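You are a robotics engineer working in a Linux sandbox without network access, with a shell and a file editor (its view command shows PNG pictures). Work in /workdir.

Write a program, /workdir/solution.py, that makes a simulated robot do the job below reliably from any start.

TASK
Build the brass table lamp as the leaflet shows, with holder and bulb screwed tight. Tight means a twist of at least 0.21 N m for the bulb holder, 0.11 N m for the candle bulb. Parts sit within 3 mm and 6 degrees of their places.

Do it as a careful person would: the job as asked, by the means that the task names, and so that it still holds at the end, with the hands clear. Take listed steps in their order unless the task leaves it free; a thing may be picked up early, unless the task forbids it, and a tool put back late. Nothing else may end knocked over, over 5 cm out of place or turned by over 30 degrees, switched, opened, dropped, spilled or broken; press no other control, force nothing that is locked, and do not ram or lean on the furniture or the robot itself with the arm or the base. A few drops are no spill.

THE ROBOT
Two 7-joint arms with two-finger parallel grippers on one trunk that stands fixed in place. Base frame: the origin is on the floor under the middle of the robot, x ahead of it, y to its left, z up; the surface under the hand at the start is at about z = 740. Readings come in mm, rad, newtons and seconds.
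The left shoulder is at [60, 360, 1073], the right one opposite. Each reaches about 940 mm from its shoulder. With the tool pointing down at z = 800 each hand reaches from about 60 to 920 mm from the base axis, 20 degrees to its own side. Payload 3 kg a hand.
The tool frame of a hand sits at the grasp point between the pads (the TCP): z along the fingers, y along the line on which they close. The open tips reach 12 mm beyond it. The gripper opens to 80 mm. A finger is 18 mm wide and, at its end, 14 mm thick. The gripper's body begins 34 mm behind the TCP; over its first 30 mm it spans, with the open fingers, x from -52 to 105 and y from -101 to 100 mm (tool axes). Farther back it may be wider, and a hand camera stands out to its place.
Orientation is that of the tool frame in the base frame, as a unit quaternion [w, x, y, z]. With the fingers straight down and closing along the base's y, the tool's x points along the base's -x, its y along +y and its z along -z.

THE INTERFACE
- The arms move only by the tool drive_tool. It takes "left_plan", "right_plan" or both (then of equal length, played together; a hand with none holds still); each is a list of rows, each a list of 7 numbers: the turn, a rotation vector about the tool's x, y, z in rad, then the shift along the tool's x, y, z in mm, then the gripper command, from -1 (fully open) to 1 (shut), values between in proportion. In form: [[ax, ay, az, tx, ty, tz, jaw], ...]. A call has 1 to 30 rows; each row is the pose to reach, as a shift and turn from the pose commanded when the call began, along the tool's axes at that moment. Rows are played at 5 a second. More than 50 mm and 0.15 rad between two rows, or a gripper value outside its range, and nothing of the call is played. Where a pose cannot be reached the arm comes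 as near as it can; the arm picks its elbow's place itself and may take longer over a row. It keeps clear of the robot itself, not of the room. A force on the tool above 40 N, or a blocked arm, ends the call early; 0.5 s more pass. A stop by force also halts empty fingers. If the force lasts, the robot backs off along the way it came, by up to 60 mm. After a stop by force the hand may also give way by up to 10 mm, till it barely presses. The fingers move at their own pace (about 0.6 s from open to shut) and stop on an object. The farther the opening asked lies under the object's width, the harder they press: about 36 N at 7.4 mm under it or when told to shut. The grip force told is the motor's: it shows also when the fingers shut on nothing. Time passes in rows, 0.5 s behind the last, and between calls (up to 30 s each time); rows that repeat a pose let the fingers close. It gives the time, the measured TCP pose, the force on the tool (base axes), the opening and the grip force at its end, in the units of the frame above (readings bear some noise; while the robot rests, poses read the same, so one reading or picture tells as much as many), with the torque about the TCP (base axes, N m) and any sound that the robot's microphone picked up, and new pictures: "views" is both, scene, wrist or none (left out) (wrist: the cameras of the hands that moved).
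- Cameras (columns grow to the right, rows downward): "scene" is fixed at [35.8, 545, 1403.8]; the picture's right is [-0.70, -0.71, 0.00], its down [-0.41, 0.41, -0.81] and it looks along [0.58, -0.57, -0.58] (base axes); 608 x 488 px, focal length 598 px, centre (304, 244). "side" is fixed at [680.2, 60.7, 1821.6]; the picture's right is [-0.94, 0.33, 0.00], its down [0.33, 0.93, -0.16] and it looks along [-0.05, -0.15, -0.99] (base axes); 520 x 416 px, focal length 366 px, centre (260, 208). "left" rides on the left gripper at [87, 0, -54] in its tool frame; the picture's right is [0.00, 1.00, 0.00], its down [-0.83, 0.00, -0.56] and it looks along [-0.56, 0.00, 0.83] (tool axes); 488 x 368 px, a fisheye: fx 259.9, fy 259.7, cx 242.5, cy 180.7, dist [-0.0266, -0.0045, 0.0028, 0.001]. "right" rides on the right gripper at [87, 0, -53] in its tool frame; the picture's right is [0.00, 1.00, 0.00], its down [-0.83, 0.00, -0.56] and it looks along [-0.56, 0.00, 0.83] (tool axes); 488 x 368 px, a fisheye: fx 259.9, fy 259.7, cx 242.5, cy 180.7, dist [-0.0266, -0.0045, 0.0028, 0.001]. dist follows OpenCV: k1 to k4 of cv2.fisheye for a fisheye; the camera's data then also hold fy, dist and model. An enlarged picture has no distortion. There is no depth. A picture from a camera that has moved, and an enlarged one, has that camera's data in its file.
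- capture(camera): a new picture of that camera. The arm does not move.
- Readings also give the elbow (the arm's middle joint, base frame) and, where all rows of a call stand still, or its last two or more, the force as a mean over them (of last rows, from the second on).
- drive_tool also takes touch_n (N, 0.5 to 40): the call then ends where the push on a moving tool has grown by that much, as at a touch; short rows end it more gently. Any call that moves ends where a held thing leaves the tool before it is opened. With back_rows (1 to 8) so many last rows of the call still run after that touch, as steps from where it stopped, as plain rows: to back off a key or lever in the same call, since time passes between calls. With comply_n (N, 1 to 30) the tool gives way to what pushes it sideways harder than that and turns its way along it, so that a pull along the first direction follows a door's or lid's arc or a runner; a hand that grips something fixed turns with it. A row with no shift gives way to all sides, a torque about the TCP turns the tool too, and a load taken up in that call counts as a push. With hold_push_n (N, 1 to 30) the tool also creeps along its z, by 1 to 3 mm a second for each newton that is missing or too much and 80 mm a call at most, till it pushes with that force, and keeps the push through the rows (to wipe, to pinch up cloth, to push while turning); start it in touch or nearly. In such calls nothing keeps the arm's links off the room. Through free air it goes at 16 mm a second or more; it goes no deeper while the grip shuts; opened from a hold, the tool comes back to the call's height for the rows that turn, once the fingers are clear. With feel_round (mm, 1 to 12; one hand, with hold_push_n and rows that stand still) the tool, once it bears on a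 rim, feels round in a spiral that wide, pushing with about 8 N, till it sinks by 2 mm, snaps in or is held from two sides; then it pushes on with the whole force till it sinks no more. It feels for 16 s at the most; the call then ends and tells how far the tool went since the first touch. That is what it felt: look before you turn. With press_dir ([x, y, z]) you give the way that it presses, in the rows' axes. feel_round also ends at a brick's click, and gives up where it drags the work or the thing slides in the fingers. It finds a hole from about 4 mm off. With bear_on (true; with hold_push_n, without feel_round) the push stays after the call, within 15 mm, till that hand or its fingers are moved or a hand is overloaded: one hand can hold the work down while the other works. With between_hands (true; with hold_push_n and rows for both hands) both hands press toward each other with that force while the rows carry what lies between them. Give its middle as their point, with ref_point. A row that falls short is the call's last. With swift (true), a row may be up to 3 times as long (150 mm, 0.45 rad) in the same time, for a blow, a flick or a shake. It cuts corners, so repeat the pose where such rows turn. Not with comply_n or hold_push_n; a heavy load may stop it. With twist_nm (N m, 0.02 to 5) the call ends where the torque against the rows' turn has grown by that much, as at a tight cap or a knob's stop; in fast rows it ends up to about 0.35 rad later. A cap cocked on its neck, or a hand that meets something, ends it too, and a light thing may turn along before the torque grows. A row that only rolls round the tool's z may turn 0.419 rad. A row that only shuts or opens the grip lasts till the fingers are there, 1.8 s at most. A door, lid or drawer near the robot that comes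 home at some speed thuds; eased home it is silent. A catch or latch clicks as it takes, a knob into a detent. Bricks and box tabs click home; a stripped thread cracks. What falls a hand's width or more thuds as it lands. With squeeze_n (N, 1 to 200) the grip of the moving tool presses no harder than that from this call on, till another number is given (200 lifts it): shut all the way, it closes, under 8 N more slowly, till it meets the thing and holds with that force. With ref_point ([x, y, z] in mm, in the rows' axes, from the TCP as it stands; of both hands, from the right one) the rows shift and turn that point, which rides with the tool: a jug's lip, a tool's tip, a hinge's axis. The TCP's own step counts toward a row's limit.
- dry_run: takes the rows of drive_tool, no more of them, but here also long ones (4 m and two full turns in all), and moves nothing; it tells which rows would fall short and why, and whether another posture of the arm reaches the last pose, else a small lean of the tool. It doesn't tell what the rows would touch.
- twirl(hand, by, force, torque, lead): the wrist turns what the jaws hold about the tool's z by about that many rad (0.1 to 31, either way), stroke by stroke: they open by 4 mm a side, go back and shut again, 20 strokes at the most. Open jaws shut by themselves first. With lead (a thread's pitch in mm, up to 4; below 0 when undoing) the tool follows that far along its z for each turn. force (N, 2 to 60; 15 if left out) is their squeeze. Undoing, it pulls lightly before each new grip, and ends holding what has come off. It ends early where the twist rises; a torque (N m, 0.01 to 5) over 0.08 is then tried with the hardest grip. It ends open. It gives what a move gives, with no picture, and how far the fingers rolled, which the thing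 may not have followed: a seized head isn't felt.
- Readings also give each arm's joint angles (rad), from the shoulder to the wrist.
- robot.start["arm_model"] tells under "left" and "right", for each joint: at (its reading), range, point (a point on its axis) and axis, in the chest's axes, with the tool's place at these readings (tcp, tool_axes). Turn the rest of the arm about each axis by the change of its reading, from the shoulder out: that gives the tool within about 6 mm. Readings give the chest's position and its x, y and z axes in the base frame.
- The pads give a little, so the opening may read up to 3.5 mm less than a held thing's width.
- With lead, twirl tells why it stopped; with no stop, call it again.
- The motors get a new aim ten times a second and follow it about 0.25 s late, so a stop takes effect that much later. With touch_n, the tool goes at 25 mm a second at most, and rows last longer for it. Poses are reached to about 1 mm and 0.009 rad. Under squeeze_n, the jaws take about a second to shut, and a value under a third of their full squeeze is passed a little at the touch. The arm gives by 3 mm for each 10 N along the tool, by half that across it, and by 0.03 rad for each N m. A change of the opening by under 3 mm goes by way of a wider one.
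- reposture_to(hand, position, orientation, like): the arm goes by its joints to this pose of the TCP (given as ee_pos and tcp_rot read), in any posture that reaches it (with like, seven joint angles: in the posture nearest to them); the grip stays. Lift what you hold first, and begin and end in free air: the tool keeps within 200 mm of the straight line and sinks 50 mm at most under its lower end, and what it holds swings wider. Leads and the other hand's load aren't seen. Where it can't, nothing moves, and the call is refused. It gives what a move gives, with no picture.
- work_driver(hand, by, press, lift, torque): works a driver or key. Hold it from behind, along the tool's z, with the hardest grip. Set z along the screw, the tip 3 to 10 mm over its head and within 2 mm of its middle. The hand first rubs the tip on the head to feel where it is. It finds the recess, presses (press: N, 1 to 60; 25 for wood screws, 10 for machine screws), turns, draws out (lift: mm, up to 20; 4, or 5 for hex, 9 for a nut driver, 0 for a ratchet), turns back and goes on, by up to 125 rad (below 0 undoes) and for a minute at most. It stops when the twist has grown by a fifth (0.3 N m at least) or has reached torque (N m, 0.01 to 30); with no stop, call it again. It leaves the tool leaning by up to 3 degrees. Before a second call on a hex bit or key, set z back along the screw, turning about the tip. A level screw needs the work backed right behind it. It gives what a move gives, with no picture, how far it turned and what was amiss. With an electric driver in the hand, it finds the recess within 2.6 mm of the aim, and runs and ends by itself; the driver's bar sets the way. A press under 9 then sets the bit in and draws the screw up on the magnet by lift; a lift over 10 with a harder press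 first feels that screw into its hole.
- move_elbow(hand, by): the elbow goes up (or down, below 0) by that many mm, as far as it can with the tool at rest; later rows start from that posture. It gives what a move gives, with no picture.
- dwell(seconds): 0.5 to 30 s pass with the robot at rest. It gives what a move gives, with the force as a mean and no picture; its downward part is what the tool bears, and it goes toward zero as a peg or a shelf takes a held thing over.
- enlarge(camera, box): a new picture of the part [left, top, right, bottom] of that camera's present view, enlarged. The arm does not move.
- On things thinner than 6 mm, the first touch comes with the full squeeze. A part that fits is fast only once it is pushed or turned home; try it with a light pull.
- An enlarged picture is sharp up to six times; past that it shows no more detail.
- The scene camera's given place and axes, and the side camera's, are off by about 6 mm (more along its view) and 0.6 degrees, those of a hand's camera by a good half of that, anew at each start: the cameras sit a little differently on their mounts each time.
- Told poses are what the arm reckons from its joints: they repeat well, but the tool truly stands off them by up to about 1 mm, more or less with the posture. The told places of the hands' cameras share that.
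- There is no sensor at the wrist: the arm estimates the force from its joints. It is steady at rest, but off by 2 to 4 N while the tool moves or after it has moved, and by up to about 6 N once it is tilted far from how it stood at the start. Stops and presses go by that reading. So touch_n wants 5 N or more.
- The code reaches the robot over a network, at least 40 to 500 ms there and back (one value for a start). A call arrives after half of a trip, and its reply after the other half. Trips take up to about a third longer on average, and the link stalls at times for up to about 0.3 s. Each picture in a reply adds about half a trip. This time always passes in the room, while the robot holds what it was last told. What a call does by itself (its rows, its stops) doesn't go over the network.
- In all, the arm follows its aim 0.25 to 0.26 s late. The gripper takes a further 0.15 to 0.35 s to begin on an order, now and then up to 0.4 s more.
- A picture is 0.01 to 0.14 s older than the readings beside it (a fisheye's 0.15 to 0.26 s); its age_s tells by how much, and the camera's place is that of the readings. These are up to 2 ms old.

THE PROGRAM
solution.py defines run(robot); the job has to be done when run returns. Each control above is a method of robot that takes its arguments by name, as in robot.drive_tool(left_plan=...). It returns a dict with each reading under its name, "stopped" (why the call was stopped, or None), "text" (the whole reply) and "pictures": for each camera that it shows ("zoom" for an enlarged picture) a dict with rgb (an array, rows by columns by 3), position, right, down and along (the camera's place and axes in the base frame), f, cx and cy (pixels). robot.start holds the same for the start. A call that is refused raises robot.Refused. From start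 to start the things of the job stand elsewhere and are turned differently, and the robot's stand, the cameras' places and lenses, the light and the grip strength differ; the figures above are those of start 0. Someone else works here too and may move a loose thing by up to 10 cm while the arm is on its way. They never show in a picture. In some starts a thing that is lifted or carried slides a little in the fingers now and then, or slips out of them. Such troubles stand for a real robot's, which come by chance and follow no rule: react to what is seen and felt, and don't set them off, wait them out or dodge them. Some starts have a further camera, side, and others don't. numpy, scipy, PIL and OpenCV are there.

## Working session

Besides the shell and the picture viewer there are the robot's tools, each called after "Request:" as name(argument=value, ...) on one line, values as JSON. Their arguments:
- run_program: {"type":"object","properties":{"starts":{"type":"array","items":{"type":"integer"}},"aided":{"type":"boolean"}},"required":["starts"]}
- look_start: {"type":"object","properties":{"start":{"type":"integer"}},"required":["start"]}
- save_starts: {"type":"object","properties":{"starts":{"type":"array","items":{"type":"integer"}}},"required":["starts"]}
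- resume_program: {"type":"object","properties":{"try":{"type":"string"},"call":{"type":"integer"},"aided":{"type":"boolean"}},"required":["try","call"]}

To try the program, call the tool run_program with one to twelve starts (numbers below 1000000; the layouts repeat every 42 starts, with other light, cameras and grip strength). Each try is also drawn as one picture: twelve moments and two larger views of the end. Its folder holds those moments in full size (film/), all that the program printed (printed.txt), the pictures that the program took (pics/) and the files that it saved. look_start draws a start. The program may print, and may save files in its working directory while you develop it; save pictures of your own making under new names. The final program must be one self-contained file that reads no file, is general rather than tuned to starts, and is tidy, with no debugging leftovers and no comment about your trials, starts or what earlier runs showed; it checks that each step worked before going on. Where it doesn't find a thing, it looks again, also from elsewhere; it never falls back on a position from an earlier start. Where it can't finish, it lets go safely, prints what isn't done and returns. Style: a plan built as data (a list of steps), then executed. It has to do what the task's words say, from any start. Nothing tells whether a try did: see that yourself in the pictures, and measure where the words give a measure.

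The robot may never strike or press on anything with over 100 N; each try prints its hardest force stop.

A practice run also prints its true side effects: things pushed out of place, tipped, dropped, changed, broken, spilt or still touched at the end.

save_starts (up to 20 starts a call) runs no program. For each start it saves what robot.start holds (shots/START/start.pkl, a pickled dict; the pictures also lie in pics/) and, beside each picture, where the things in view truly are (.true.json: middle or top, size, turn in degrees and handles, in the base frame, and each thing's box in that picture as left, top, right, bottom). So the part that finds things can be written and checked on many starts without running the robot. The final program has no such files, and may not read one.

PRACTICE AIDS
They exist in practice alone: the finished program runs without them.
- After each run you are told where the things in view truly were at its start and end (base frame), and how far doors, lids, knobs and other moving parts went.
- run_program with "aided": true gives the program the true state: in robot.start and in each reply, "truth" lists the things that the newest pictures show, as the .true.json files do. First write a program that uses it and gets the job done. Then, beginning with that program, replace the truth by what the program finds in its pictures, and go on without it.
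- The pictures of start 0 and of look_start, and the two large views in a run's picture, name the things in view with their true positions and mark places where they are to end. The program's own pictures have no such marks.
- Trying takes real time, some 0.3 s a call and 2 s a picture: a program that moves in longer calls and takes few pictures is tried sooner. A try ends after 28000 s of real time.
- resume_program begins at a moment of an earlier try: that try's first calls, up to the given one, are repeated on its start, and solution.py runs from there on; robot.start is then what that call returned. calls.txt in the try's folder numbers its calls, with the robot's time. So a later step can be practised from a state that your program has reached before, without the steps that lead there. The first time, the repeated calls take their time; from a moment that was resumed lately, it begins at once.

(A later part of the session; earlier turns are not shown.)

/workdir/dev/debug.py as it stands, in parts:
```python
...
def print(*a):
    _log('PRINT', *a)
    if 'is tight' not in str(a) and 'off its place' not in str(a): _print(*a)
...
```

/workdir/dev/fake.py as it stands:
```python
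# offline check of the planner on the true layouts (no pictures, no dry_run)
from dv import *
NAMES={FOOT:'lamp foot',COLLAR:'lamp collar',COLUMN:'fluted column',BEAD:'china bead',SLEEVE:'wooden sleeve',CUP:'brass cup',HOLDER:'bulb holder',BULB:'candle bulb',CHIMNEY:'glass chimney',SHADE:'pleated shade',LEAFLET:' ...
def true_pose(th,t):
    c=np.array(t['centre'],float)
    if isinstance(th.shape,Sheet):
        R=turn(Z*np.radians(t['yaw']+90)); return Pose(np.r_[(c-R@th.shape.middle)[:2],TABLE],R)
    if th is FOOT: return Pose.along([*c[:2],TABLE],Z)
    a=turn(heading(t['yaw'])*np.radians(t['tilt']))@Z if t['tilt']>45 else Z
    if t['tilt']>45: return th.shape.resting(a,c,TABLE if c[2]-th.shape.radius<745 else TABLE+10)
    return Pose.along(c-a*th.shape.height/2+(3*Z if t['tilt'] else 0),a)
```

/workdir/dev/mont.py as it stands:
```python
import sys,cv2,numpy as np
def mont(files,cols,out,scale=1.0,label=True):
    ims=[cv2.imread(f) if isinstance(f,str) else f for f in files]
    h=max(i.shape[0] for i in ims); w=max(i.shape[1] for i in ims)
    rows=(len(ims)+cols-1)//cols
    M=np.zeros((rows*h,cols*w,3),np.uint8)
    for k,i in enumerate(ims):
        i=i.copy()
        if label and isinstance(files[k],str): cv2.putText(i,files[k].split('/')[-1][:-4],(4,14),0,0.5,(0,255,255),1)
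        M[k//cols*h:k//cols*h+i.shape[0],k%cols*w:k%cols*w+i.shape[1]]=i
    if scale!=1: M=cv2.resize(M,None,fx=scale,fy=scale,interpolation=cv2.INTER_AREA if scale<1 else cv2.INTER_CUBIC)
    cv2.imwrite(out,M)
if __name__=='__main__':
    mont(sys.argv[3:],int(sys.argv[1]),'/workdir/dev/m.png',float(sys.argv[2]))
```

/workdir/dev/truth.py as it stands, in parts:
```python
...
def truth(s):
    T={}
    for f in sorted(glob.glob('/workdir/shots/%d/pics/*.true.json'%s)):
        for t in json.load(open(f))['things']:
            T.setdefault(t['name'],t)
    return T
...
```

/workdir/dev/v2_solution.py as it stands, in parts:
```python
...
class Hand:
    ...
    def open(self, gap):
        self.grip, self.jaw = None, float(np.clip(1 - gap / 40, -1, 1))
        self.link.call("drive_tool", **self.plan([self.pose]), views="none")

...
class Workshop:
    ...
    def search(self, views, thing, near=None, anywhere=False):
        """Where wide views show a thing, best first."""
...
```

```bash
cd /workdir; sed -n '205,285p' dev/src/60_work.py
```

```text
        self.poses.update(rivals)
        if not fits or best_of(fits.values()) is not fits[part] or fits[part].score < IDENTIFIED:
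            return False
        self.poses = {thing: known for thing, known in self.poses.items() if thing not in rivals}
        self.poses[part] = fits[part].pose
        self.recheck(wide, [thing for thing in self.unmounted(but=part)
                            if np.linalg.norm(self.middle(thing) - place) < 330])
        return True

    def locate(self, part):
        """Find out exactly where a loose part is: where it was last seen, or else anywhere."""
        if self.on_lamp(part) or (part in self.poses and self.confirm(part, self.poses[part])):
            return
        views, tried = self.survey(), []
        self.recheck(views, self.unmounted())
        for anywhere in (False, True):
            for fit in self.search(views, part, anywhere=anywhere):
                place = fit.pose.outward(part.shape.middle)
                if all(np.linalg.norm(place - other) > 15 for other in tried):
                    tried.append(place)
                    if self.confirm(part, fit.pose):
                        return self.find_missing(views, [other for other in PARTS if other not in self.lamp])
        raise self.missed(part)

    def calibrate(self, hand):
        """Find the camera's true place on the hand from how it sees the foot from several sides."""
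        known, sides, fits = self.poses[FOOT], (-110, -55, 0, 55, 110), []
        views = [hand.close_view(self.outline(FOOT), 15) for _ in self.look_round(hand, FOOT, sides)]
        for view in views:
            fit = fit_pose([view], FOOT.shape, known, WIDE + (1,), standing(TABLE, 0.1))
            fits.append(fit_pose([view], FOOT.shape, fit.pose, FINE[2:], free))
        good = [(view, fit.pose) for view, fit in zip(views, fits) if fit.score > 0.3]
        if len(good) < 3:
            raise self.missed(FOOT)
        hand.camera.mount = fit_mount(*zip(*good))
        self.note(FOOT, fit_pose(views, FOOT.shape, known, WIDE + FINE, standing(TABLE)).pose)

    def get_bearings(self, _step):
        """Set up the cameras and find out where everything is."""
        self.poses.clear()
        views = self.survey()
        self.bounds = table_bounds(views)
        for things in ([LEAFLET], [FOOT]):
            self.find_missing(views, things)
        if FOOT not in self.poses:
            raise self.missed(FOOT)
        for hand in self.hands[::-1]:
            self.calibrate(hand)
        views = self.survey()
        self.poses.pop(LEAFLET, None)
        for things in ([LEAFLET], [PEG_BOARD], [PARTS_BOARD], PARTS):
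            self.find_missing(views, things)

    # Taking parts and putting them down

    def table_goals(self, part, near):
        return table_goals(part, free_places(part, self.obstacles(), self.bounds, near))

    def aim(self, hand, part):
        """By how much a part is off its known place, as the hand sees it from just above."""
        pose = self.poses[part]
        view = hand.close_view(self.outline(part), 10)
        fit = fit_pose([view], part.shape, pose, ROUGH + FINE, keeping(pose), self.screens(part))
        if fit.score < 0.25 or np.linalg.norm(fit.pose.p - pose.p) > 5:
            raise Trouble(f"the {part.name} is not where it was")
        return (fit.pose.p - pose.p) * [1, 1, 0]

    def grasp(self, part, goals, loose=True):
        """Grip a part whose pose is known in a way that suits the first possible of some goals.

        Give the hand that holds it, or None if there is no such way.
        """
        obstacles, pose = self.obstacles(), self.poses[part]
        picks = (choose_pick(self.hands, part, pose, goal, obstacles, self.shunned, self.reaches)
                 for goal in goals)
        hand, grip, tool = next(filter(None, picks), (None,) * 3)
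        if not hand:
            return None
        side = obstacles.entry(hand, tool, grip.opening)
        hand.open(grip.opening)
        self.go(hand, tool.shifted(STAND_OFF * side))
```

```bash
cd /workdir; ls runs/028_start205; sed -n '345,440p' runs/028_start205/calls.txt | cut -c1-260
```

```text
calls.txt
film
film.png
pics
printed.txt
solution.py
345 771.6 s drive_tool
346 773.1 s drive_tool
347 774.5 s drive_tool
348 776.3 s drive_tool
349 777.7 s drive_tool
350 780.5 s drive_tool
351 781.9 s drive_tool
352 783.3 s drive_tool
353 784.8 s drive_tool
354 786.2 s drive_tool
355 787.6 s drive_tool
356 789.0 s drive_tool
357 791.1 s drive_tool
358 792.5 s drive_tool
359 794.0 s drive_tool
360 795.4 s drive_tool
361 796.8 s drive_tool
362 798.2 s drive_tool
363 799.6 s drive_tool
364 801.0 s drive_tool
365 802.4 s drive_tool
366 803.9 s drive_tool
367 805.3 s drive_tool
368 806.7 s drive_tool
369 808.1 s drive_tool
370 809.5 s drive_tool
371 811.4 s drive_tool
372 812.8 s drive_tool
373 814.4 s drive_tool
374 818.9 s drive_tool
375 820.0 s reposture_to
376 820.4 s dry_run
377 824.6 s drive_tool
378 825.0 s enlarge
379 825.5 s dry_run
380 829.8 s drive_tool
381 830.1 s enlarge
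382 835.2 s dry_run
383 836.2 s drive_tool
384 839.2 s drive_tool
385 840.7 s drive_tool
386 842.9 s drive_tool
387 844.3 s drive_tool
388 845.7 s drive_tool
389 847.1 s drive_tool
390 848.5 s drive_tool
391 850.3 s drive_tool
392 923.8 s twirl
393 927.8 s drive_tool
394 929.2 s drive_tool
395 930.6 s drive_tool
396 932.1 s drive_tool
397 933.5 s drive_tool
398 934.9 s drive_tool
399 936.3 s drive_tool
400 937.9 s drive_tool
401 940.0 s drive_tool
402 941.6 s drive_tool
403 946.2 s drive_tool
404 953.0 s reposture_to
405 953.3 s dry_run
406 957.4 s drive_tool
407 957.6 s enlarge
408 958.1 s dry_run
409 962.3 s drive_tool
410 962.6 s enlarge
411 969.6 s dry_run
412 970.6 s drive_tool
413 973.7 s drive_tool
414 975.1 s drive_tool
415 977.3 s drive_tool
416 978.7 s drive_tool
417 980.3 s drive_tool
418 993.2 s twirl
419 995.6 s drive_tool
420 997.0 s drive_tool
421 998.4 s drive_tool
422 999.8 s drive_tool
423 1001.2 s drive_tool
424 1002.7 s drive_tool
425 1004.1 s drive_tool
426 1006.2 s drive_tool
427 1007.6 s drive_tool
428 1009.0 s drive_tool
429 1010.5 s drive_tool
430 1011.9 s drive_tool
431 1013.3 s drive_tool
432 1014.7 s drive_tool
433 1016.1 s drive_tool
434 1017.5 s drive_tool
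435 1018.9 s drive_tool
436 1020.3 s drive_tool
437 1021.7 s drive_tool
438 1023.1 s drive_tool
439 1024.5 s drive_tool
440 1026.0 s drive_tool
```

```bash
cd /workdir; cat dev/debug.py; cat dev/build.sh; cat dev/lg.sh; cd dev; ./build.sh debug; md5sum ../solution.py
```

```text
# ================= development logging (not part of the final program)
import pickle, time, traceback, functools
np.set_printoptions(precision=1, suppress=True, linewidth=200)
_D = dict(n=0, t=0, truth={}, cases=[], depth=0, log=None, ctx=[])
_NAMES = {'foot': 'lamp foot', 'collar': 'lamp collar', 'column': 'fluted column', 'bead': 'china bead', 'sleeve': 'wooden sleeve', 'cup': 'brass cup', 'bulb': 'candle bulb', 'chimney': 'glass chimney', 'shade': 'pleated shade'}
_ALL = (FOOT, LEAFLET, PARTS_BOARD, PEG_BOARD) + PARTS
def _log(*a):
    if _D['log'] is None: _D['log'] = open('log.txt', 'w')
    _D['log'].write('%4d %6.1f ' % (_D['n'], _D['t']) + ' '.join(str(x) for x in a) + '\n'); _D['log'].flush()
_print = print
def print(*a):
    _log('PRINT', *a)
    if 'is tight' not in str(a) and 'off its place' not in str(a): _print(*a)
def _tr(thing): return _D['truth'].get(_NAMES.get(thing.name, thing.name))
def _cmp(thing, pose):
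    t = _tr(thing); m = pose.outward(thing.shape.middle)
    s = '%s at %s tilt %.1f' % (thing.name, m, angle(pose.axis, Z))
    return s + (' | err %s true tilt %s' % (m - t['centre'], t['tilt']) if t else '')
_call = Link.call
def call(self, control, **a):
    r = _call(self, control, **a)
    _D['n'] += 1; _D['t'] = r.get('time_s', _D['t'])
    for t in r.get('truth', []) or []: _D['truth'][t['name']] = t
    extra = ' | '.join(l for l in r['text'].split('\n') if l and not l.startswith(('left_', 'right_', 'chest', 'time_s', 'stops so far')) and 'joints allow' not in l)
    if control in ('drive_tool', 'twirl', 'reposture_to') and (extra or control == 'twirl' or 'hold_push_n' in a or 'squeeze_n' in a):
        h = a.get('hand') or ('left' if 'left_plan' in a else 'right')
        _log('  ', control, {k: v for k, v in a.items() if not k.endswith('plan') and k not in ('views', 'like', 'orientation', 'position')}, r[h + '_ee_pos'], 'F', r[h + '_ft_force'], 'gap', r[h + '_finger_gap'], extra[:260])
    if control == 'dry_run' and 'every row' not in extra: _log('   dry', extra[:120])
    return r
Link.call = call
_view = Hand.view
def view(self, picture):
    v = _view(self, picture)
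    v.meta = dict(n=_D['n'], hand=self.name, pic={k: x for k, x in picture.items() if k != 'rgb'}, tool=(v.tool.p, v.tool.R), gap=v.gap, zoom='dist' not in picture)
    return v
Hand.view = view
def _pack(x):
    if isinstance(x, View): return ('View', dict(x.meta, mount=(x.source.mount.p, x.source.mount.R), grey=x.source.grey))
    if isinstance(x, Pose): return ('Pose', (x.p, x.R))
    if isinstance(x, Fit): return ('Fit', (x.pose.p, x.pose.R, x.score))
    if isinstance(x, Thing): return ('Thing', x.name)
    if isinstance(x, (Solid, Sheet)): return ('Shape', next(t.name for t in _ALL if t.shape is x))
    if isinstance(x, (list, tuple)): return ('List', [_pack(y) for y in x])
    return ('Raw', None if callable(x) else x)
def _spy(name):
    f = globals()[name]
    def g(*a):
        _D['depth'] += 1; t0 = time.process_time()
        try: r = f(*a)
        finally: _D['depth'] -= 1
        if _D['depth'] == 0:
            th = a[1] if isinstance(a[1], Thing) else next(t for t in _ALL if t.shape is a[1])
            _D['cases'].append(dict(kind=name, ctx=list(_D['ctx']), n=_D['n'], thing=th.name, args=_pack(a), result=_pack(r), truth=_tr(th)))
            best = r if isinstance(r, Fit) else (r[0] if r else None)
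            if name != 'match_outline' or best.score < 0.3:
                _log('  ', name, '%.1fs' % (time.process_time() - t0), *(['score %.2f' % best.score, _cmp(th, best.pose)] if best else [th.name, 'none']))
        return r
    globals()[name] = g
for _n in ('identify', 'fit_pose', 'sightings', 'match_outline', 'fit_held') + tuple(n for n in ('fit_mounted',) if n in globals()): _spy(_n)
def _trace(cls, name, after=None):
    f = getattr(cls, name)
    def g(self, *a, **k):
        _log(name, *[getattr(x, 'name', getattr(x, 'title', '')) for x in a]); _D['ctx'].append(name)
        try: r = f(self, *a, **k)
        finally: _D['ctx'].pop()
        if after: after(self, r, *a)
        return r
    setattr(cls, name, g)
def _held(self, r, hand):
    _log('   held', hand.grip.held.outward(hand.grip.part.shape.middle), 'axis deg', np.degrees(hand.grip.held.axis[:2]), 'gap', hand.gap, 'j', np.degrees(hand.reading('joint angles')).round())
for _n in ('do', 'survey', 'calibrate', 'confirm', 'grasp', 'make_room', 'put_down', 'measure_foot', 'inspect', 'back_off', 'let_go', 'recheck'): _trace(Workshop, _n)
_trace(Workshop, 'measure_grip', _held)
_trace(Hand, 'unwind', lambda s, r: _log('   unwound', s.name, s.pose.p, np.degrees(s.reading('joint angles')).round()))
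_trace(Hand, 'sink', lambda s, r, g, l: _log('   sunk', s.pose.p, r, 'short %.1f' % (s.pose.p[2] - g.p[2]), 'F', s.reading('ft_force')))
_nudge = Hand.nudge
def nudge(self, d):
    r = _nudge(self, d); y = ''
    if self.grip and _D['truth']:
        self.link.call('capture', camera='scene'); y = 'part %s foot %s holder %s tool %.1f' % (_tr(self.grip.part)['yaw'], _tr(FOOT)['yaw'], _tr(HOLDER)['yaw'], self.yaw(self.pose))
    _log('   nudge', r, self.gap, y); return r
Hand.nudge = nudge
_choose = choose_pick
def choose_pick(hands, part, pose, goal, obstacles, *rest):
    t0 = time.process_time(); r = _choose(hands, part, pose, goal, obstacles, *rest)
    if r:
        h, g, tool = r
        _log('   pick %.1fs' % (time.process_time() - t0), h.name, tool.p, 'yaw %.0f lean %.0f' % (h.yaw(tool), angle(tool.axis, -Z)), 'held', g.held.outward(part.shape.middle), np.degrees(g.held.axis[:2]), 'open', g.opening, 'gaps', np.sort(obstacles.gaps(h, tool, g.opening))[:3])
    else: _log('   pick none %.1fs' % (time.process_time() - t0))
    return r
_run = run
def run(robot):
    for t in robot.start.get('truth', []) or []: _D['truth'][t['name']] = t
    try: _run(robot)
    except Exception:
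        _log(traceback.format_exc()); _print('CRASH', traceback.format_exc()[-150:])
    finally:
        _log('end cpu %.0f' % time.process_time()); pickle.dump(_D['cases'], open('cases.pkl', 'wb'))
#!/bin/bash
# ./build.sh [debug]  -> ../solution.py
cd /workdir/dev; cat src/*.py > ../solution.py
if [ -n "$1" ]; then cat debug.py >> ../solution.py; fi
python3 -m py_compile ../solution.py
#!/bin/bash
# compact view of a run's log: lg.sh DIR [grep pattern]
sed -E 's/ ?(left|right) joints allow a turn[^]]*\]//; s/ ?\| stops so far[^|]*//; s/the force on the tool changed by as much as was asked.*/TOUCH/; s/ true tilt/ tt/; s/press_dir[^]]*\]//; s/  +/ /g; s/([0-9]\.[0-9]{2})[0-9]+/\1/g' $1/log.txt | grep -Ev "drive_tool \{[^}]*\} \[[^]]*\] F \[[^]]*\] gap [0-9.]+ ?$" | grep -E "${2:-.}" | cut -c1-${3:-170}
6c44d865ad81f77b27fe4050505876bb  ../solution.py
```

Request:
run_program(starts=[205,176,178], aided=true)

```text
start 205: the program ran to its end; ended at 1129 s after 524 calls; force stops 0; side effects: none; picture: runs/029_start205/film.png
truly, at the start (base frame, mm): lamp foot middle [720.0, -41.0, 821.0], turned 130.0 degrees; lamp collar middle [487.0, 24.0, 751.0], turned -155.0 degrees; fluted column middle [538.0, 282.0, 768.0], turned 82.0 degrees; china bead middle [556.0, -54.0, 753.0], turned -1.0 degrees; wooden sleeve middle [605.0, 178.0, 760.0], turned -150.0 degrees; brass cup middle [583.0, -418.0, 756.0], turned -88.0 degrees; glass chimney middle [651.0, -315.0, 806.0], turned -136.0 degrees; pleated shade middle [797.0, -405.0, 795.0], turned -178.0 degrees; bulb holder middle [577.0, 14.0, 760.0], turned 144.0 degrees; candle bulb middle [522.0, -246.0, 775.0], turned -91.0 degrees; parts board middle [711.0, -310.0, 754.0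], turned -90.0 degrees; peg board middle [650.0, 150.0, 751.0], turned -90.0 degrees; leaflet middle [1007.0, -87.0, 873.0], turned -90.0 degrees
truly, at the end (base frame, mm): lamp foot middle [720.0, -41.0, 821.0], turned 129.0 degrees; lamp collar middle [720.0, -41.0, 775.0], turned 146.0 degrees; fluted column middle [719.0, -40.0, 814.0], turned 50.0 degrees; china bead middle [720.0, -40.0, 855.0], turned -2.0 degrees; wooden sleeve middle [720.0, -41.0, 878.0], turned -137.0 degrees; brass cup middle [721.0, -40.0, 895.0], turned -45.0 degrees; glass chimney middle [720.0, -41.0, 948.0], turned -106.0 degrees; pleated shade middle [720.0, -40.0, 981.0], turned 148.0 degrees; bulb holder middle [720.0, -41.0, 912.0], turned 114.0 degrees; candle bulb middle [720.0, -41.0, 951.0], turned -71.0 degrees
The lamp is built.

start 176: the program ran to its end; ended at 1111 s after 570 calls; force stops 0; side effects: none; picture: runs/029_start176/film.png
truly, at the start (base frame, mm): lamp foot middle [498.0, 152.0, 821.0], turned 21.0 degrees; lamp collar middle [636.0, 522.0, 751.0], turned -20.0 degrees; fluted column middle [371.0, 287.0, 768.0], turned 76.0 degrees; china bead middle [445.0, 269.0, 753.0], turned -8.0 degrees; wooden sleeve middle [768.0, 162.0, 750.0], turned -4.0 degrees; brass cup middle [699.0, 145.0, 747.0], turned 87.0 degrees; glass chimney middle [535.0, -252.0, 796.0], turned 65.0 degrees; pleated shade middle [728.0, -181.0, 794.0], turned 174.0 degrees; bulb holder middle [673.0, 73.0, 760.0], turned -98.0 degrees; candle bulb middle [466.0, -178.0, 775.0], turned 108.0 degrees; peg board middle [600.0, 350.0, 751.0], turned -90.0 degrees; parts board middle [640.0, -65.0, 754.0], turned -90.0 degrees
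truly, at the end (base frame, mm): lamp foot middle [498.0, 152.0, 821.0], turned 20.0 degrees; lamp collar middle [498.0, 152.0, 775.0], turned -69.0 degrees; fluted column middle [498.0, 151.0, 814.0], turned 15.0 degrees; china bead middle [498.0, 152.0, 855.0], turned -24.0 degrees; wooden sleeve middle [497.0, 151.0, 878.0], turned -71.0 degrees; brass cup middle [498.0, 151.0, 895.0], turned 75.0 degrees; glass chimney middle [497.0, 152.0, 948.0], turned 105.0 degrees; pleated shade middle [499.0, 152.0, 981.0], turned 166.0 degrees; bulb holder middle [498.0, 152.0, 912.0], turned -132.0 degrees; candle bulb middle [498.0, 152.0, 951.0], turned 116.0 degrees; peg board middle [600.0, 350.0, 751.0], turned -90.0 degrees
Slide the collar onto the rod: the collar has slipped from the fingers.
The lamp is built.

start 178: the program ran to its end; ended at 1419 s after 684 calls; force stops 0; side effects: none; picture: runs/029_start178/film.png
truly, at the start (base frame, mm): lamp foot middle [661.0, -77.0, 821.0], turned 1.0 degrees; lamp collar middle [445.0, 17.0, 751.0], turned -10.0 degrees; fluted column middle [676.0, 102.0, 778.0], turned -27.0 degrees; china bead middle [769.0, 38.0, 753.0], turned 53.0 degrees; wooden sleeve middle [762.0, -99.0, 750.0], turned -144.0 degrees; brass cup middle [458.0, -328.0, 747.0], turned 114.0 degrees; glass chimney middle [402.0, -83.0, 796.0], turned -125.0 degrees; pleated shade middle [692.0, -390.0, 797.0], turned 79.0 degrees; bulb holder middle [382.0, -321.0, 760.0], turned 118.0 degrees; candle bulb middle [497.0, -73.0, 775.0], turned 78.0 degrees; parts board middle [663.0, -303.0, 754.0], turned -92.0 degrees; peg board middle [622.0, 96.0, 751.0], turned -92.0 degrees
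truly, at the end (base frame, mm): lamp foot middle [661.0, -76.0, 821.0], turned -1.0 degrees; lamp collar middle [661.0, -76.0, 775.0], turned -3.0 degrees; fluted column middle [661.0, -76.0, 814.0], turned -40.0 degrees; china bead middle [662.0, -75.0, 855.0], turned 40.0 degrees; wooden sleeve middle [662.0, -75.0, 878.0], turned 154.0 degrees; brass cup middle [661.0, -76.0, 895.0], turned 161.0 degrees; glass chimney middle [661.0, -75.0, 948.0], turned -126.0 degrees; pleated shade middle [662.0, -75.0, 981.0], turned 117.0 degrees; bulb holder middle [661.0, -76.0, 912.0], turned 30.0 degrees; candle bulb middle [661.0, -76.0, 951.0], turned 117.0 degrees
Screw the bulb holder tight: the bulb holder has slipped from the fingers.
Set the shade on the chimney: the shade has slipped from the fingers.
The lamp is built.
```

```bash
cd /workdir; grep -n twirl runs/028_start205/calls.txt; sed -n '296,346p' runs/028_start205/calls.txt | awk '{printf "%s:%s:%s  ", $1, $2, substr($4,1,5)} END {print ""}'; ls runs/028_start205/film runs/028_start205/pics | head -40; ls runs/028_start205/pics | wc -l; dev/lg.sh runs/029_start205 'nudge|twirl|PRINT' | head -60
```

```text
325:325 674.1 s twirl
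326:326 744.3 s twirl
392:392 923.8 s twirl
418:418 993.2 s twirl
488:488 1159.5 s twirl
489:489 1196.3 s twirl
296:556.7:captu  297:557.2:dry_r  298:561.4:drive  299:561.7:enlar  300:562.1:captu  301:562.6:dry_r  302:566.9:drive  303:567.2:enlar  304:567.7:captu  305:587.7:drive  306:590.1:drive  307:592.4:repos  308:592.6:dry_r  309:594.1:drive  310:598.7:drive  311:599.0:enlar  312:600.7:drive  313:602.9:drive  314:604.3:drive  315:606.4:drive  316:608.2:drive  317:608.5:dry_r  318:608.9:dry_r  319:612.6:drive  320:613.0:enlar  321:615.1:drive  322:615.4:enlar  323:617.5:drive  324:619.2:drive  325:674.1:twirl  326:744.3:twirl  327:745.9:drive  328:747.3:drive  329:748.7:drive  330:750.1:drive  331:751.7:drive  332:753.1:drive  333:754.5:drive  334:756.1:drive  335:757.5:drive  336:759.0:drive  337:760.4:drive  338:761.8:drive  339:763.2:drive  340:764.6:drive  341:766.0:drive  342:767.4:drive  343:768.8:drive  344:770.2:drive  345:771.6:drive  346:773.1:drive  
runs/028_start205/film:
00_0s.png
01_41s.png
02_81s.png
03_109s.png
04_174s.png
05_268s.png
06_382s.png
07_530s.png
08_830s.png
09_1026s.png
10_1222s.png
11_1401s.png

runs/028_start205/pics:
000_left.json
000_left.png
000_right.json
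000_right.png
000_scene.json
000_scene.png
000_side.json
000_side.png
009_right.json
009_right.png
011_right.json
011_right.png
014_right.json
014_right.png
016_right.json
016_right.png
021_left.json
021_left.png
024_left.json
024_left.png
026_left.json
026_left.png
029_left.json
029_left.png
036_zoom.json
266
 330 668.6 twirl {'hand': 'right', 'by': 15, 'force': 15, 'lead': 1.25, 'torque': 0.25} [719.8, -41.0, 926.9] F [0.9, 0.9, -0.5] gap 45.5 fingers rolled: 14.99 | strokes:
 331 739.9 twirl {'hand': 'right', 'by': 15, 'force': 15, 'lead': 1.25, 'torque': 0.25} [719.9, -42.0, 925.9] F [1.5, 0.1, 0.2] gap 46.5 fingers rolled: 10.28 | strokes: 
 333 742.8 nudge 0.05 46.5 
 334 744.1 nudge 0.08 46.5 
 335 745.6 nudge 0.07 46.5 
 336 747.0 nudge -0.16 46.5 
 337 748.4 nudge -0.04 46.5 
 338 749.8 nudge -0.01 46.5 
 342 754.2 nudge 0.36 29.0 part 127.0 foot 130.0 holder 127.0 tool 75.4
 344 756.1 nudge 0.4 29.0 part 124.0 foot 129.0 holder 124.0 tool 72.3
 346 758.0 nudge 0.34 29.0 part 121.0 foot 129.0 holder 121.0 tool 69.4
 348 759.9 nudge 0.39 29.0 part 118.0 foot 129.0 holder 118.0 tool 66.8
 350 761.7 nudge 0.47 29.0 part 116.0 foot 129.0 holder 116.0 tool 63.8
 352 763.6 nudge 0.39 29.4 part 116.0 foot 129.0 holder 116.0 tool 60.5
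 354 765.5 nudge 0.33 29.4 part 116.0 foot 129.0 holder 116.0 tool 57.2
 356 767.3 nudge 0.38 29.4 part 116.0 foot 129.0 holder 116.0 tool 54.4
 358 769.2 nudge 0.41 29.4 part 115.0 foot 129.0 holder 115.0 tool 51.4
 360 771.0 nudge 0.2 29.0 part 115.0 foot 129.0 holder 115.0 tool 48.2
 362 772.8 nudge 0.23 29.0 part 115.0 foot 129.0 holder 115.0 tool 45.2
 364 774.7 nudge 0.15 28.7 part 115.0 foot 129.0 holder 115.0 tool 41.9
 373 787.8 PRINT The bulb holder is tight at 0.45 N m.
 407 900.0 twirl {'hand': 'right', 'by': 15, 'force': 15, 'lead': 2.9, 'torque': 0.15} [719.9, -41.1, 960.4] F [1.5, 2.2, 0.7] gap 48.8 fingers rolled: 14.99 | strokes: 6
 408 936.0 twirl {'hand': 'right', 'by': 15, 'force': 15, 'lead': 2.9, 'torque': 0.15} [720.0, -41.4, 958.7] F [1.1, -0.6, -0.4] gap 48.8 fingers rolled: 3.56 | strokes: 
 410 939.2 nudge 0.03 48.8 
 411 940.6 nudge -0.05 48.8 
 412 942.0 nudge 0.01 48.8 
 413 943.5 nudge -0.13 48.8 
 414 944.9 nudge -0.11 48.8 
 415 946.3 nudge -0.05 48.8 
 419 951.3 nudge 0.17 31.4 part -63.0 foot 129.0 holder 115.0 tool 82.3
 421 953.1 nudge 0.07 31.4 part -66.0 foot 129.0 holder 115.0 tool 80.0
 423 955.0 nudge 0.17 31.4 part -68.0 foot 129.0 holder 115.0 tool 78.1
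 425 956.8 nudge 0.18 31.4 part -70.0 foot 129.0 holder 114.0 tool 76.4
 427 958.7 nudge 0.36 31.4 part -71.0 foot 129.0 holder 114.0 tool 74.6
 429 960.6 nudge 0.4 31.4 part -71.0 foot 129.0 holder 114.0 tool 72.5
 438 974.6 PRINT The bulb is tight at 0.38 N m.
 524 1128.9 PRINT The lamp is built.
```

```bash
cd /workdir; ls runs/028_start205/pics | grep png | awk '$1>"319" && $1<"450"' | tr '\n' ' '; python3 dev/mont.py 4 0.7 runs/028_start205/pics/{320,322,378,381,407,410}_zoom.png runs/028_start205/film/08_830s.png runs/028_start205/film/09_1026s.png
```

```text
326_zoom.png 329_zoom.png 335_zoom.png 336_left.png 340_zoom.png 341_left.png 344_zoom.png 345_left.png 353_zoom.png 362_zoom.png 364_zoom.png 423_zoom.png 427_zoom.png [ WARN:0@0.007] global loadsave.cpp:275 findDecoder imread_('runs/028_start205/pics/320_zoom.png'): can't open/read file: check file path/integrity
[ WARN:0@0.007] global loadsave.cpp:275 findDecoder imread_('runs/028_start205/pics/322_zoom.png'): can't open/read file: check file path/integrity
[ WARN:0@0.007] global loadsave.cpp:275 findDecoder imread_('runs/028_start205/pics/378_zoom.png'): can't open/read file: check file path/integrity
[ WARN:0@0.007] global loadsave.cpp:275 findDecoder imread_('runs/028_start205/pics/381_zoom.png'): can't open/read file: check file path/integrity
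[ WARN:0@0.007] global loadsave.cpp:275 findDecoder imread_('runs/028_start205/pics/407_zoom.png'): can't open/read file: check file path/integrity
[ WARN:0@0.007] global loadsave.cpp:275 findDecoder imread_('runs/028_start205/pics/410_zoom.png'): can't open/read file: check file path/integrity
Traceback (most recent call last):
  File "/workdir/dev/mont.py", line 14, in <module>
    mont(sys.argv[3:],int(sys.argv[1]),'/workdir/dev/m.png',float(sys.argv[2]))
    ~~~~^^^^^^^^^^^^^^^^^^^^^^^^^^^^^^^^^^^^^^^^^^^^^^^^^^^^^^^^^^^^^^^^^^^^^^^
  File "/workdir/dev/mont.py", line 4, in mont
    h=max(i.shape[0] for i in ims); w=max(i.shape[1] for i in ims)
  File "/workdir/dev/mont.py", line 4, in <genexpr>
    h=max(i.shape[0] for i in ims); w=max(i.shape[1] for i in ims)
          ^^^^^^^
AttributeError: 'NoneType' object has no attribute 'shape'
```

View /workdir/dev/m.png

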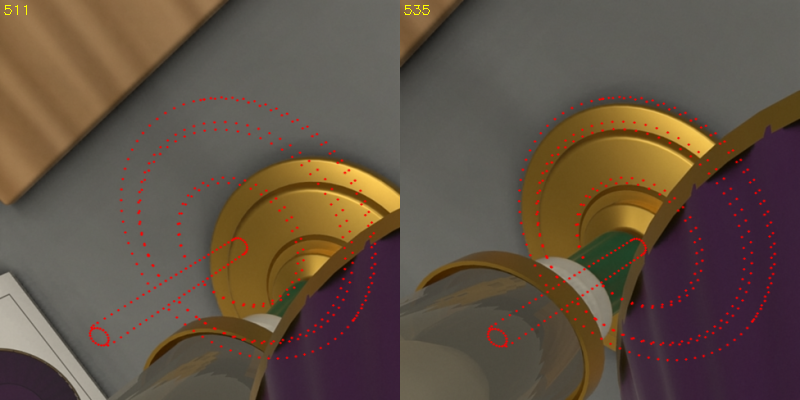

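```bash
cd /workdir; ls runs/028_start205/pics | grep png | awk '$1>"344" && $1<"560"' | tr '\n' ' '; python3 dev/mont.py 4 0.6 runs/028_start205/pics/{362,364,423,427}_zoom.png $(ls runs/028_start205/pics/*zoom.png | awk -F/ '$4>"428"' | head -4)
```

```text
344_zoom.png 345_left.png 353_zoom.png 362_zoom.png 364_zoom.png 423_zoom.png 427_zoom.png 454_zoom.png 457_zoom.png 494_zoom.png 497_zoom.png 502_zoom.png 503_right.png 506_zoom.png 507_right.png 510_zoom.png 511_right.png 515_zoom.png 529_zoom.png 531_zoom.png 
```

View /workdir/dev/m.png

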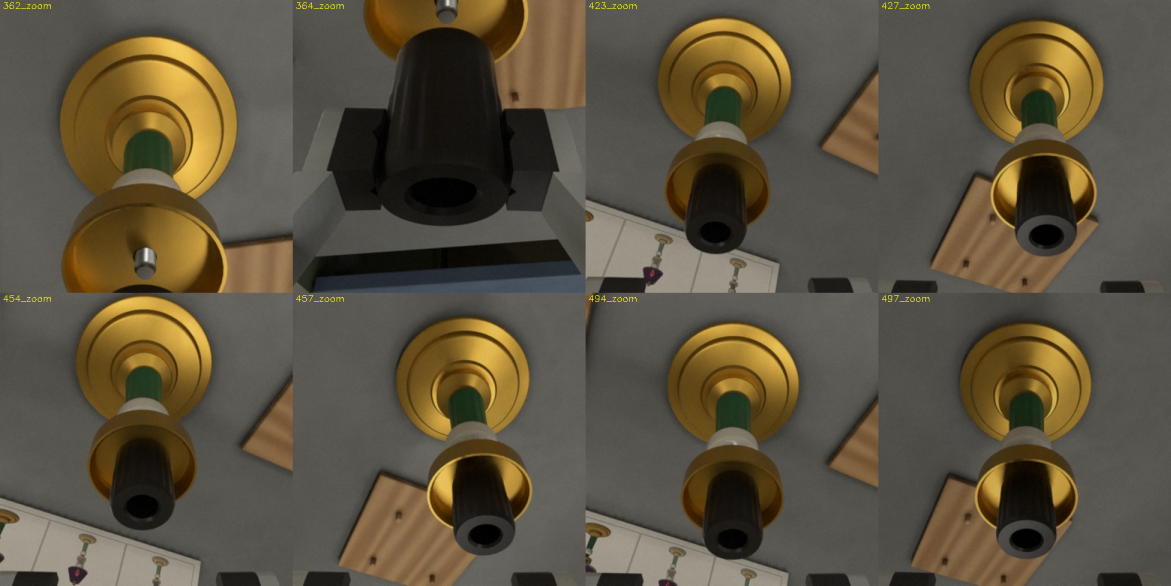

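```bash
cd /workdir
cat > solution.py <<'E'
def show(r):
    print(r['text'][:900].replace('\n', ' | '))
    for t in r.get('truth') or []:
        if t['name'] in ('lamp foot', 'bulb holder', 'china bead', 'leaflet'): print(t['name'], t['centre'], t['yaw'], t['tilt'])
def run(robot):
    s = robot.start
    print({k: s[k] for k in s if k.startswith('right_') or k in ('stopped', 'time_s')})
    print([l for l in s['text'].split('\n') if not l.startswith(('left_', 'right_', 'chest'))])
    r = robot.capture(camera='scene')
    for t in r.get('truth') or []:
        if t['name'] in ('lamp foot', 'bulb holder', 'china bead', 'leaflet'): print(t['name'], t['centre'], t['yaw'], t['tilt'])
E
```

```text
(no output)
```

Request:
resume_program(try="028_start205", call=372, aided=true)

```text
start 205: the program ran to its end; ended at 813 s after 1 calls; force stops 0; side effects: none; picture: runs/030_start205/film.png
truly, at the start (base frame, mm): lamp foot middle [720.0, -41.0, 821.0], turned 130.0 degrees; lamp collar middle [487.0, 24.0, 751.0], turned -155.0 degrees; fluted column middle [538.0, 282.0, 768.0], turned 82.0 degrees; china bead middle [556.0, -54.0, 753.0], turned -1.0 degrees; wooden sleeve middle [605.0, 178.0, 760.0], turned -150.0 degrees; brass cup middle [583.0, -418.0, 756.0], turned -88.0 degrees; glass chimney middle [651.0, -315.0, 806.0], turned -136.0 degrees; pleated shade middle [797.0, -405.0, 795.0], turned -178.0 degrees; bulb holder middle [577.0, 14.0, 760.0], turned 144.0 degrees; candle bulb middle [522.0, -246.0, 775.0], turned -91.0 degrees; parts board middle [711.0, -310.0, 754.0], turned -90.0 degrees; peg board middle [650.0, 150.0, 751.0], turned -90.0 degrees; leaflet middle [1007.0, -87.0, 873.0], turned -90.0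 degrees
truly, at the end (base frame, mm): lamp foot middle [714.0, -52.0, 821.0], turned 116.0 degrees; lamp collar middle [714.0, -51.0, 775.0], turned 178.0 degrees; fluted column middle [714.0, -52.0, 814.0], turned 38.0 degrees; china bead middle [715.0, -52.0, 855.0], turned -15.0 degrees; wooden sleeve middle [715.0, -53.0, 878.0], turned 175.0 degrees; brass cup middle [715.0, -52.0, 895.0], turned -54.0 degrees; glass chimney middle [651.0, -315.0, 806.0], turned -136.0 degrees; pleated shade middle [797.0, -405.0, 795.0], turned -178.0 degrees; bulb holder middle [714.0, -52.0, 912.0], turned 106.0 degrees; candle bulb middle [522.0, -246.0, 775.0], turned -91.0 degrees; peg board middle [650.0, 150.0, 751.0], turned -90.0 degrees; leaflet middle [1007.0, -87.0, 873.0], turned -90.0 degrees; parts board middle [711.0, -310.0, 754.0], turned -90.0 degrees
{'stopped': None, 'time_s': 812.8, 'right_ee_pos': [719.2, -42.2, 926.4], 'right_tcp_rot': [0.002, -0.357, 0.934, 0.008], 'right_ft_force': [3.3, 0.0, 0.0], 'right_mean force': [2.93, 0.42, 0.57], 'right_torque': [0.03, 0.25, -0.05], 'right_finger_gap': 44.6, 'right_finger_force': 0.2, 'right_joint angles': [0.311, 0.726, 0.182, 1.384, -0.122, 1.037, -0.222], 'right_elbow': [312.8, -263.0, 1255.1]}
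['time_s: 812.8', "right joints allow a turn about the tool's z of: [2.443, -3.665]"]
lamp foot [714.0, -52.0, 821.0] 116.0 0
china bead [715.0, -52.0, 855.0] -15.0 0
bulb holder [714.0, -52.0, 912.0] 106.0 0
leaflet [1007.0, -87.0, 873.0] -90.0 0
```

```bash
cd /workdir; cat > dev/t46.py <<'E'
import glob, re, numpy as np
for d in sorted(glob.glob('/workdir/runs/02[1-9]_start*/log.txt')):
    L = open(d).read().split('\n')
    seqs, cur, idle, step = [], [], [], ''
    for l in L + ['END']:
        if ' do ' in l: step = l.split(' do ')[1]
        m = re.search(r'nudge (-?[\d.]+) ([\d.]+) ?(part (-?[\d.]+) foot (-?[\d.]+) holder (-?[\d.]+) tool (-?[\d.]+))?', l)
        if m and m.group(3): cur.append([float(m.group(i)) for i in (1, 2, 4, 5, 6, 7)])
        elif m:
            if cur: seqs.append((step, idle, cur)); cur = []; idle = []
            idle.append(float(m.group(1)))
        elif cur and ('PRINT' in l or 'inspect' in l): seqs.append((step, idle, cur)); cur = []; idle = []
    for step, idle, c in seqs:
        if 'holder' not in step: continue
        c = np.array(c); b = np.mean(idle[2:6]) if idle else 0
        rel = np.degrees(np.unwrap(np.radians(c[:, 2] - c[:, 3]))); rel = rel[0] - rel
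        foot = np.degrees(np.unwrap(np.radians(c[:, 3]))); 
        print(d.split('/')[3][:13].ljust(13), 'turned %3.0f foot %3.0f' % (rel[-1], foot[0] - foot[-1]), ' '.join('%3.0f' % (100 * (x - b)) for x in c[:, 0]), '| stop at', int(np.argmax(rel > rel[-1] - 1.5)), 'gap %.1f-%.1f' % (c[:, 1].min(), c[:, 1].max()))
E
python3 dev/t46.py
```

```text
021_start11   turned  12 foot   0  24  22  34  24  18  12  14  16  16  29  38  52 | stop at 10 gap 28.8-29.7
021_start14   turned  11 foot   2  14  54  44  27  70  30 | stop at 4 gap 29.2-29.2
021_start16   turned   4 foot   0  24  15  15  23  25  19  17  14  37  33  32  28 | stop at 9 gap 29.0-29.7
021_start20   turned   6 foot   0  13  24  18  14  14  10   5   2  24  29  46  42 | stop at 11 gap 28.7-29.4
021_start24   turned  11 foot   1  25  43  24  36  65  36  45 | stop at 4 gap 29.6-29.6
021_start28   turned  13 foot   0  38  36  40  46  58  68 | stop at 5 gap 29.1-29.1
021_start39   turned   6 foot   0  29  23  30  28  14  20  25  54  49  47 | stop at 9 gap 28.9-29.2
021_start41   turned  14 foot   0  34  39  46  43  65  61 | stop at 5 gap 29.4-29.4
021_start5    turned   3 foot   0  32  29  30  32  36  15  16  16  42  30  24  24 | stop at 8 gap 28.9-29.6
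021_start7    turned  13 foot   0  37  33  42  48  59  43 | stop at 5 gap 28.6-28.6
023_start1    turned   3 foot   7  33  34  61  64  49  30 | stop at 1 gap 28.8-29.0
023_start10   turned   2 foot   8  41  47  32  37  21  29  17  39  17  14  21  23 | stop at 1 gap 28.9-29.6
025_start21   turned   6 foot   1  47  41  40  22  38  23  42  49  47  53 | stop at 8 gap 28.8-29.7
025_start23   turned   8 foot   0  22  34  44  42  41  38  59 | stop at 6 gap 28.8-29.6
025_start27   turned  13 foot   0   2  35  42  44  46  39  37  31  34  38  20  15 | stop at 7 gap 28.6-29.4
025_start29   turned  12 foot   0  32  39  39  46  55  51 | stop at 5 gap 28.4-28.4
025_start30   turned  16 foot   2  35  44  29  35  32  33  55  52 | stop at 7 gap 28.4-28.4
025_start33   turned  11 foot   1  22  37  48  29  32  28  50  27  38  50  46  53 | stop at 11 gap 28.9-29.6
025_start34   turned  13 foot   1  45  43  39  42  63  51 | stop at 5 gap 28.9-28.9
025_start35   turned   8 foot   1  20  30  23  25  22  21  26  23  19  21  23  20 | stop at 3 gap 28.9-29.6
025_start35   turned   4 foot   4  16  18  37  45  28  18  11  23  12  -2  15  16 | stop at 4 gap 28.9-29.6
025_start38   turned  10 foot   2  44  36  47  57  44  54 | stop at 4 gap 29.4-29.4
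025_start40   turned   8 foot   0  28  10  36  54  60  62 | stop at 5 gap 28.6-28.8
026_start126  turned   9 foot   6  44  40  43  48  37  29  29  24  21  22  15  15 | stop at 3 gap 28.8-29.4
026_start127  turned  10 foot   0  25  40  51  48  60  55 | stop at 4 gap 28.9-29.2
026_start128  turned  15 foot   0  28  35  51  44  64  59 | stop at 5 gap 28.8-28.8
026_start129  turned  17 foot   0  16  16  29  32  46  47  51 | stop at 6 gap 29.3-29.5
026_start130  turned  12 foot   0  26   3  29  27  40  50  48  47 | stop at 7 gap 28.8-29.2
026_start132  turned  11 foot   0  28  42  45  41  52  55 | stop at 4 gap 29.0-29.0
026_start135  turned  13 foot   0  32  35  41  45  42  42  49  49 | stop at 7 gap 28.8-29.2
026_start138  turned   9 foot   0  13  32  67  47  57  51 | stop at 5 gap 28.6-28.7
026_start139  turned  13 foot   1  32  30  31  39  50  53 | stop at 4 gap 29.2-29.2
026_start141  turned  10 foot   1  12   6  15  40  40  45  38  43  32  30  16   8 | stop at 7 gap 28.6-29.2
026_start144  turned  10 foot   0  22  20  22  26  38  27  36  12  24  24  12  12 | stop at 5 gap 29.2-29.6
026_start148  turned  20 foot   2  12  -1   7  14  14  22  26  30  50  46  26  44 | stop at 11 gap 28.6-29.2
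029_start176  turned   7 foot   0  16  19   1  15  24  33  32  39  29  35  35  21 | stop at 7 gap 28.7-29.6
029_start178  turned   7 foot   2  36  37  26  32  53  38  49 | stop at 4 gap 29.5-29.5
029_start205  turned  11 foot   1  40  44  38  43  50  43  36  42  44  24  26  18 | stop at 4 gap 28.7-29.4
```

```bash
cd /workdir/dev; cat t40.py; cat sim.py; cat truth.py; python3 - <<'E'
import truth
for t in truth.truth(10).values() if isinstance(truth.truth(10), dict) else truth.truth(10): print(t['name'], t['centre'], t['yaw'], t.get('size'))
E
```

```text
import sim
from sim import *
import dv
R=Robot(8); w=W(R); w.poses=world(8); w.bounds=(np.array([280,-600]),np.array([1100,600]))
for step in PLAN[1:4]: w.poses[step.part]=w.seat(step); w.accept(step)
w.poses[SLEEVE]=SLEEVE.shape.resting(-Z,np.array([350,-131,0]),TABLE)
w.poses[CUP]=CUP.shape.resting(-Z,np.array([350,0,0]),TABLE)
w.back_off()
seen=[]
def reaches(hand,st):
    seen.append(1)
    if len(seen)%6==1:
        for p in (st[1],st[-1]):
            last,wrist,elbow=hand.limb(p)
            d=unit(wrist-last)@p.R
            print(hand.name,p.p,'axis',p.axis,'x',p.R[:,0],'twist %.0f'%(hand.yaw(p)-hand.easy_yaw(p.p)),'j7est %.0f'%np.degrees(np.arctan2(d[1],d[0])),'strain %.1f'%hand.strain(p))
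    return False
g=w.table_goals(SLEEVE,w.poses[SLEEVE].p)[-1]
sim._cp(w.hands,SLEEVE,w.poses[SLEEVE],g,w.obstacles(),[],reaches)
h=w.hands[1]; p=h.rest; last,wrist,elbow=h.limb(p); d=unit(wrist-last)@p.R; print('rest',np.degrees(np.arctan2(d[1],d[0])))
print(R.start['arm_model']['right'])
# crude stand-in for the robot: plays rows exactly, for offline planner checks
from fake import *
import sys
class Refused(Exception): pass
class Robot:
    Refused=Refused
    def __init__(s,st):
        s.start=start(st); s.r={k:v for k,v in s.start.items()}; s.t=0; s.width={'left':0,'right':0}
    def pose(s,h): return Pose(np.array(s.r[h+'_ee_pos'],float),Rotation.from_quat(np.roll(s.r[h+'_tcp_rot'],-1)).as_matrix())
    def drive_tool(s,left_plan=None,right_plan=None,**k):
        h,rows=('left',left_plan) if left_plan else ('right',right_plan); P=s.pose(h); last=Pose(np.zeros(3),np.eye(3))
        assert 1<=len(rows)<=30
        for row in rows:
            Q=Pose(np.array(row[3:6]),turn(row[:3])); d=last.inverse()*Q
            assert np.linalg.norm(d.p)<48 and np.linalg.norm(rotvec(d.R))<0.145,(np.linalg.norm(d.p),np.linalg.norm(rotvec(d.R))); last=Q
        Q=P*last; s.r[h+'_ee_pos']=Q.p; s.r[h+'_tcp_rot']=np.roll(Rotation.from_matrix(Q.R).as_quat(),1); s.t+=.2*len(rows)+.7
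        s.r[h+'_finger_gap']=s.w if row[6]==1 else 40*(1-row[6]); s.r['stopped']=None; s.r['text']=''; return dict(s.r)
    def reposture_to(s,hand,position,orientation,like): s.r[hand+'_ee_pos']=position; s.r[hand+'_tcp_rot']=orientation; s.r['text']=''; return dict(s.r)
    def dry_run(s,left_plan=None,right_plan=None): assert len(left_plan or right_plan)<=30; return {'text':'every row is in reach'}
LEAF={0:(934,98,-95),4:(897,-49,-89),5:(1028,201,-90),9:(941,-35,-99),22:(952,49,-79),31:(926,5,-89),36:(969,-64,-88),37:(1007,-87,-90),41:(1007,140,-90)}
def world(st):
    T=truth(st); 
    if 'leaflet' not in T and st in LEAF: T['leaflet']=dict(centre=[*LEAF[st][:2],873],yaw=LEAF[st][2])
    return {th:true_pose(th,T[n]) for th,n in NAMES.items() if n in T}

_shut=Hand.shut
def shut(s,grip,f): s.link.robot.w=grip.width; _shut(s,grip,f)
Hand.shut=shut
Hand.twirl=lambda s,*a:(setattr(s,'grip',None),True)[1]
Hand.tighten=lambda s,g,*a:(s.open(g.opening),1)[1]
Hand.close_view=lambda s,*a:None
OUT=[]
_cp=choose_pick
def choose_pick(hands,part,pose,goal,ob,*a):
    t0=time.time(); r=_cp(hands,part,pose,goal,ob,*a); dt=time.time()-t0; ts='/%.0fs'%dt if dt>6 else ''
    if not r: OUT.append('-'+ts); return r
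    hand,grip,tool=r; g=np.sort(ob.gaps(hand,tool,grip.opening))
    OUT.append(part.name[-6:]+('/l%.0f'%angle(tool.axis,-Z) if angle(tool.axis,-Z)>1 else '')+('/f%.0f'%angle(grip.held.axis,-Z) if angle(grip.held.axis,-Z)>1 else '')+('/g%.0f'%g[0] if g[0]<3 else '')+ts+('/X' if hand.side*pose.p[1]<-120 else ''))
    return r
import dv; dv.choose_pick=choose_pick; dv.print=lambda *a:None
class W(Workshop):
    def locate(s,part):
        h=s.nearest_hand(s.poses[part].p); n=len(list(s.look_round(h,part,(-85,0,85))))
        if n<3: OUT.append('(%d views)'%n)
    def measure_grip(s,hand): pass
    def aim(s,hand,part): return np.zeros(3)
    def note_foot(s,views,hand=None): pass
    def put_down(s,hand):
        part=hand.grip.part; Workshop.put_down(s,hand); p=s.poses[part]; t=angle(p.axis,Z); sh=part.shape
        OUT.append('down(%.0f,%.0f,t%.0f,h%.0f,l%.0f)'%(*p.p[:2],t,p.p[2]-sh.depth(p.axis)-TABLE,angle(hand.pose.axis,-Z)))
        s.poses[part]=sh.resting(Z if t<sh.tipping_tilt else tilted(sh.lying_tilts[0],np.degrees(np.arctan2(p.axis[1],p.axis[0]))),s.middle(part),TABLE)
    def inspect(s,step):
        r=s.poses[step.part].p[2]-TABLE-step.seat
        if r>12 and step.part not in (COLLAR,): OUT.append('rise%.0f'%r)
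        s.poses[step.part]=s.seat(step)
        n=len(list(s.look_round(min(s.hands,key=lambda h:np.linalg.norm(h.pose.p-s.poses[FOOT].p)),step.part,(-45,45),s.poses[FOOT].p+.6*(step.seat+step.part.shape.height)*Z)))
        if n<2: OUT.append('(insp %d)'%n)
        return True
if __name__=='__main__':
  mode=sys.argv[1]
  for st in map(int,sys.argv[2:]):
    R=Robot(st); w=W(R); w.poses=world(st); OUT.clear(); t0=time.time(); rng=np.random.default_rng(st)
    w.bounds=(np.array([290,-600]),np.array([1100,600]))
    for step in PLAN[1:-1]:
        try:
            part=step.part; sh=part.shape
            if mode!='as' and not (mode=='lie' and part in (COLLAR,CUP)) and not (mode=='flat' and part not in (COLLAR,CUP)):
                ob=Obstacles({k:v for k,v in w.poses.items() if k is not part}); pl=free_places(part,ob,w.bounds,w.poses[part].p)
                w.poses[part]=sh.resting(-Z if mode in ('flip','flat') and part not in (BULB,SHADE,CHIMNEY) else tilted(sh.lying_tilts[0],rng.uniform(0,360)),pl[rng.integers(len(pl))][1],TABLE)
            w.back_off(); step.action(w,step)
        except Trouble as e:
            OUT.append('TROUBLE(%s)'%e)
            for h in w.hands: h.grip=None; h.move(h.pose.shifted(150*Z))
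            w.poses[part]=w.seat(step); w.accept(step)
    print(st,' '.join(OUT),'sim %.0f cpu %.0f'%(R.t,time.time()-t0),flush=True)
import json,glob,pickle,os
def truth(s):
    T={}
    for f in sorted(glob.glob('/workdir/shots/%d/pics/*.true.json'%s)):
        for t in json.load(open(f))['things']:
            T.setdefault(t['name'],t)
    return T
def start(s):
    return pickle.load(open('/workdir/shots/%d/start.pkl'%s,'rb'))
STARTS=sorted(int(d) for d in os.listdir('/workdir/shots'))
lamp foot [661.0, -77.0, 821.0] 1.0 [124.0, 124.0, 161.0]
lamp collar [445.0, 17.0, 751.0] -10.0 [48.0, 48.0, 22.0]
fluted column [676.0, 102.0, 778.0] -27.0 [30.0, 30.0, 56.0]
china bead [769.0, 38.0, 753.0] 53.0 [36.0, 36.0, 26.0]
wooden sleeve [762.0, -99.0, 750.0] -144.0 [22.0, 22.0, 20.0]
brass cup [458.0, -328.0, 747.0] 114.0 [58.0, 57.0, 15.0]
glass chimney [402.0, -83.0, 796.0] -125.0 [50.0, 49.0, 112.0]
pleated shade [692.0, -390.0, 797.0] 79.0 [132.0, 132.0, 94.0]
bulb holder [382.0, -321.0, 760.0] 118.0 [30.0, 30.0, 40.0]
candle bulb [497.0, -73.0, 775.0] 78.0 [33.0, 33.0, 70.0]
peg board [622.0, 96.0, 751.0] -92.0 [170.0, 160.0, 22.0]
parts board [663.0, -303.0, 754.0] -92.0 [216.0, 250.0, 28.0]
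```

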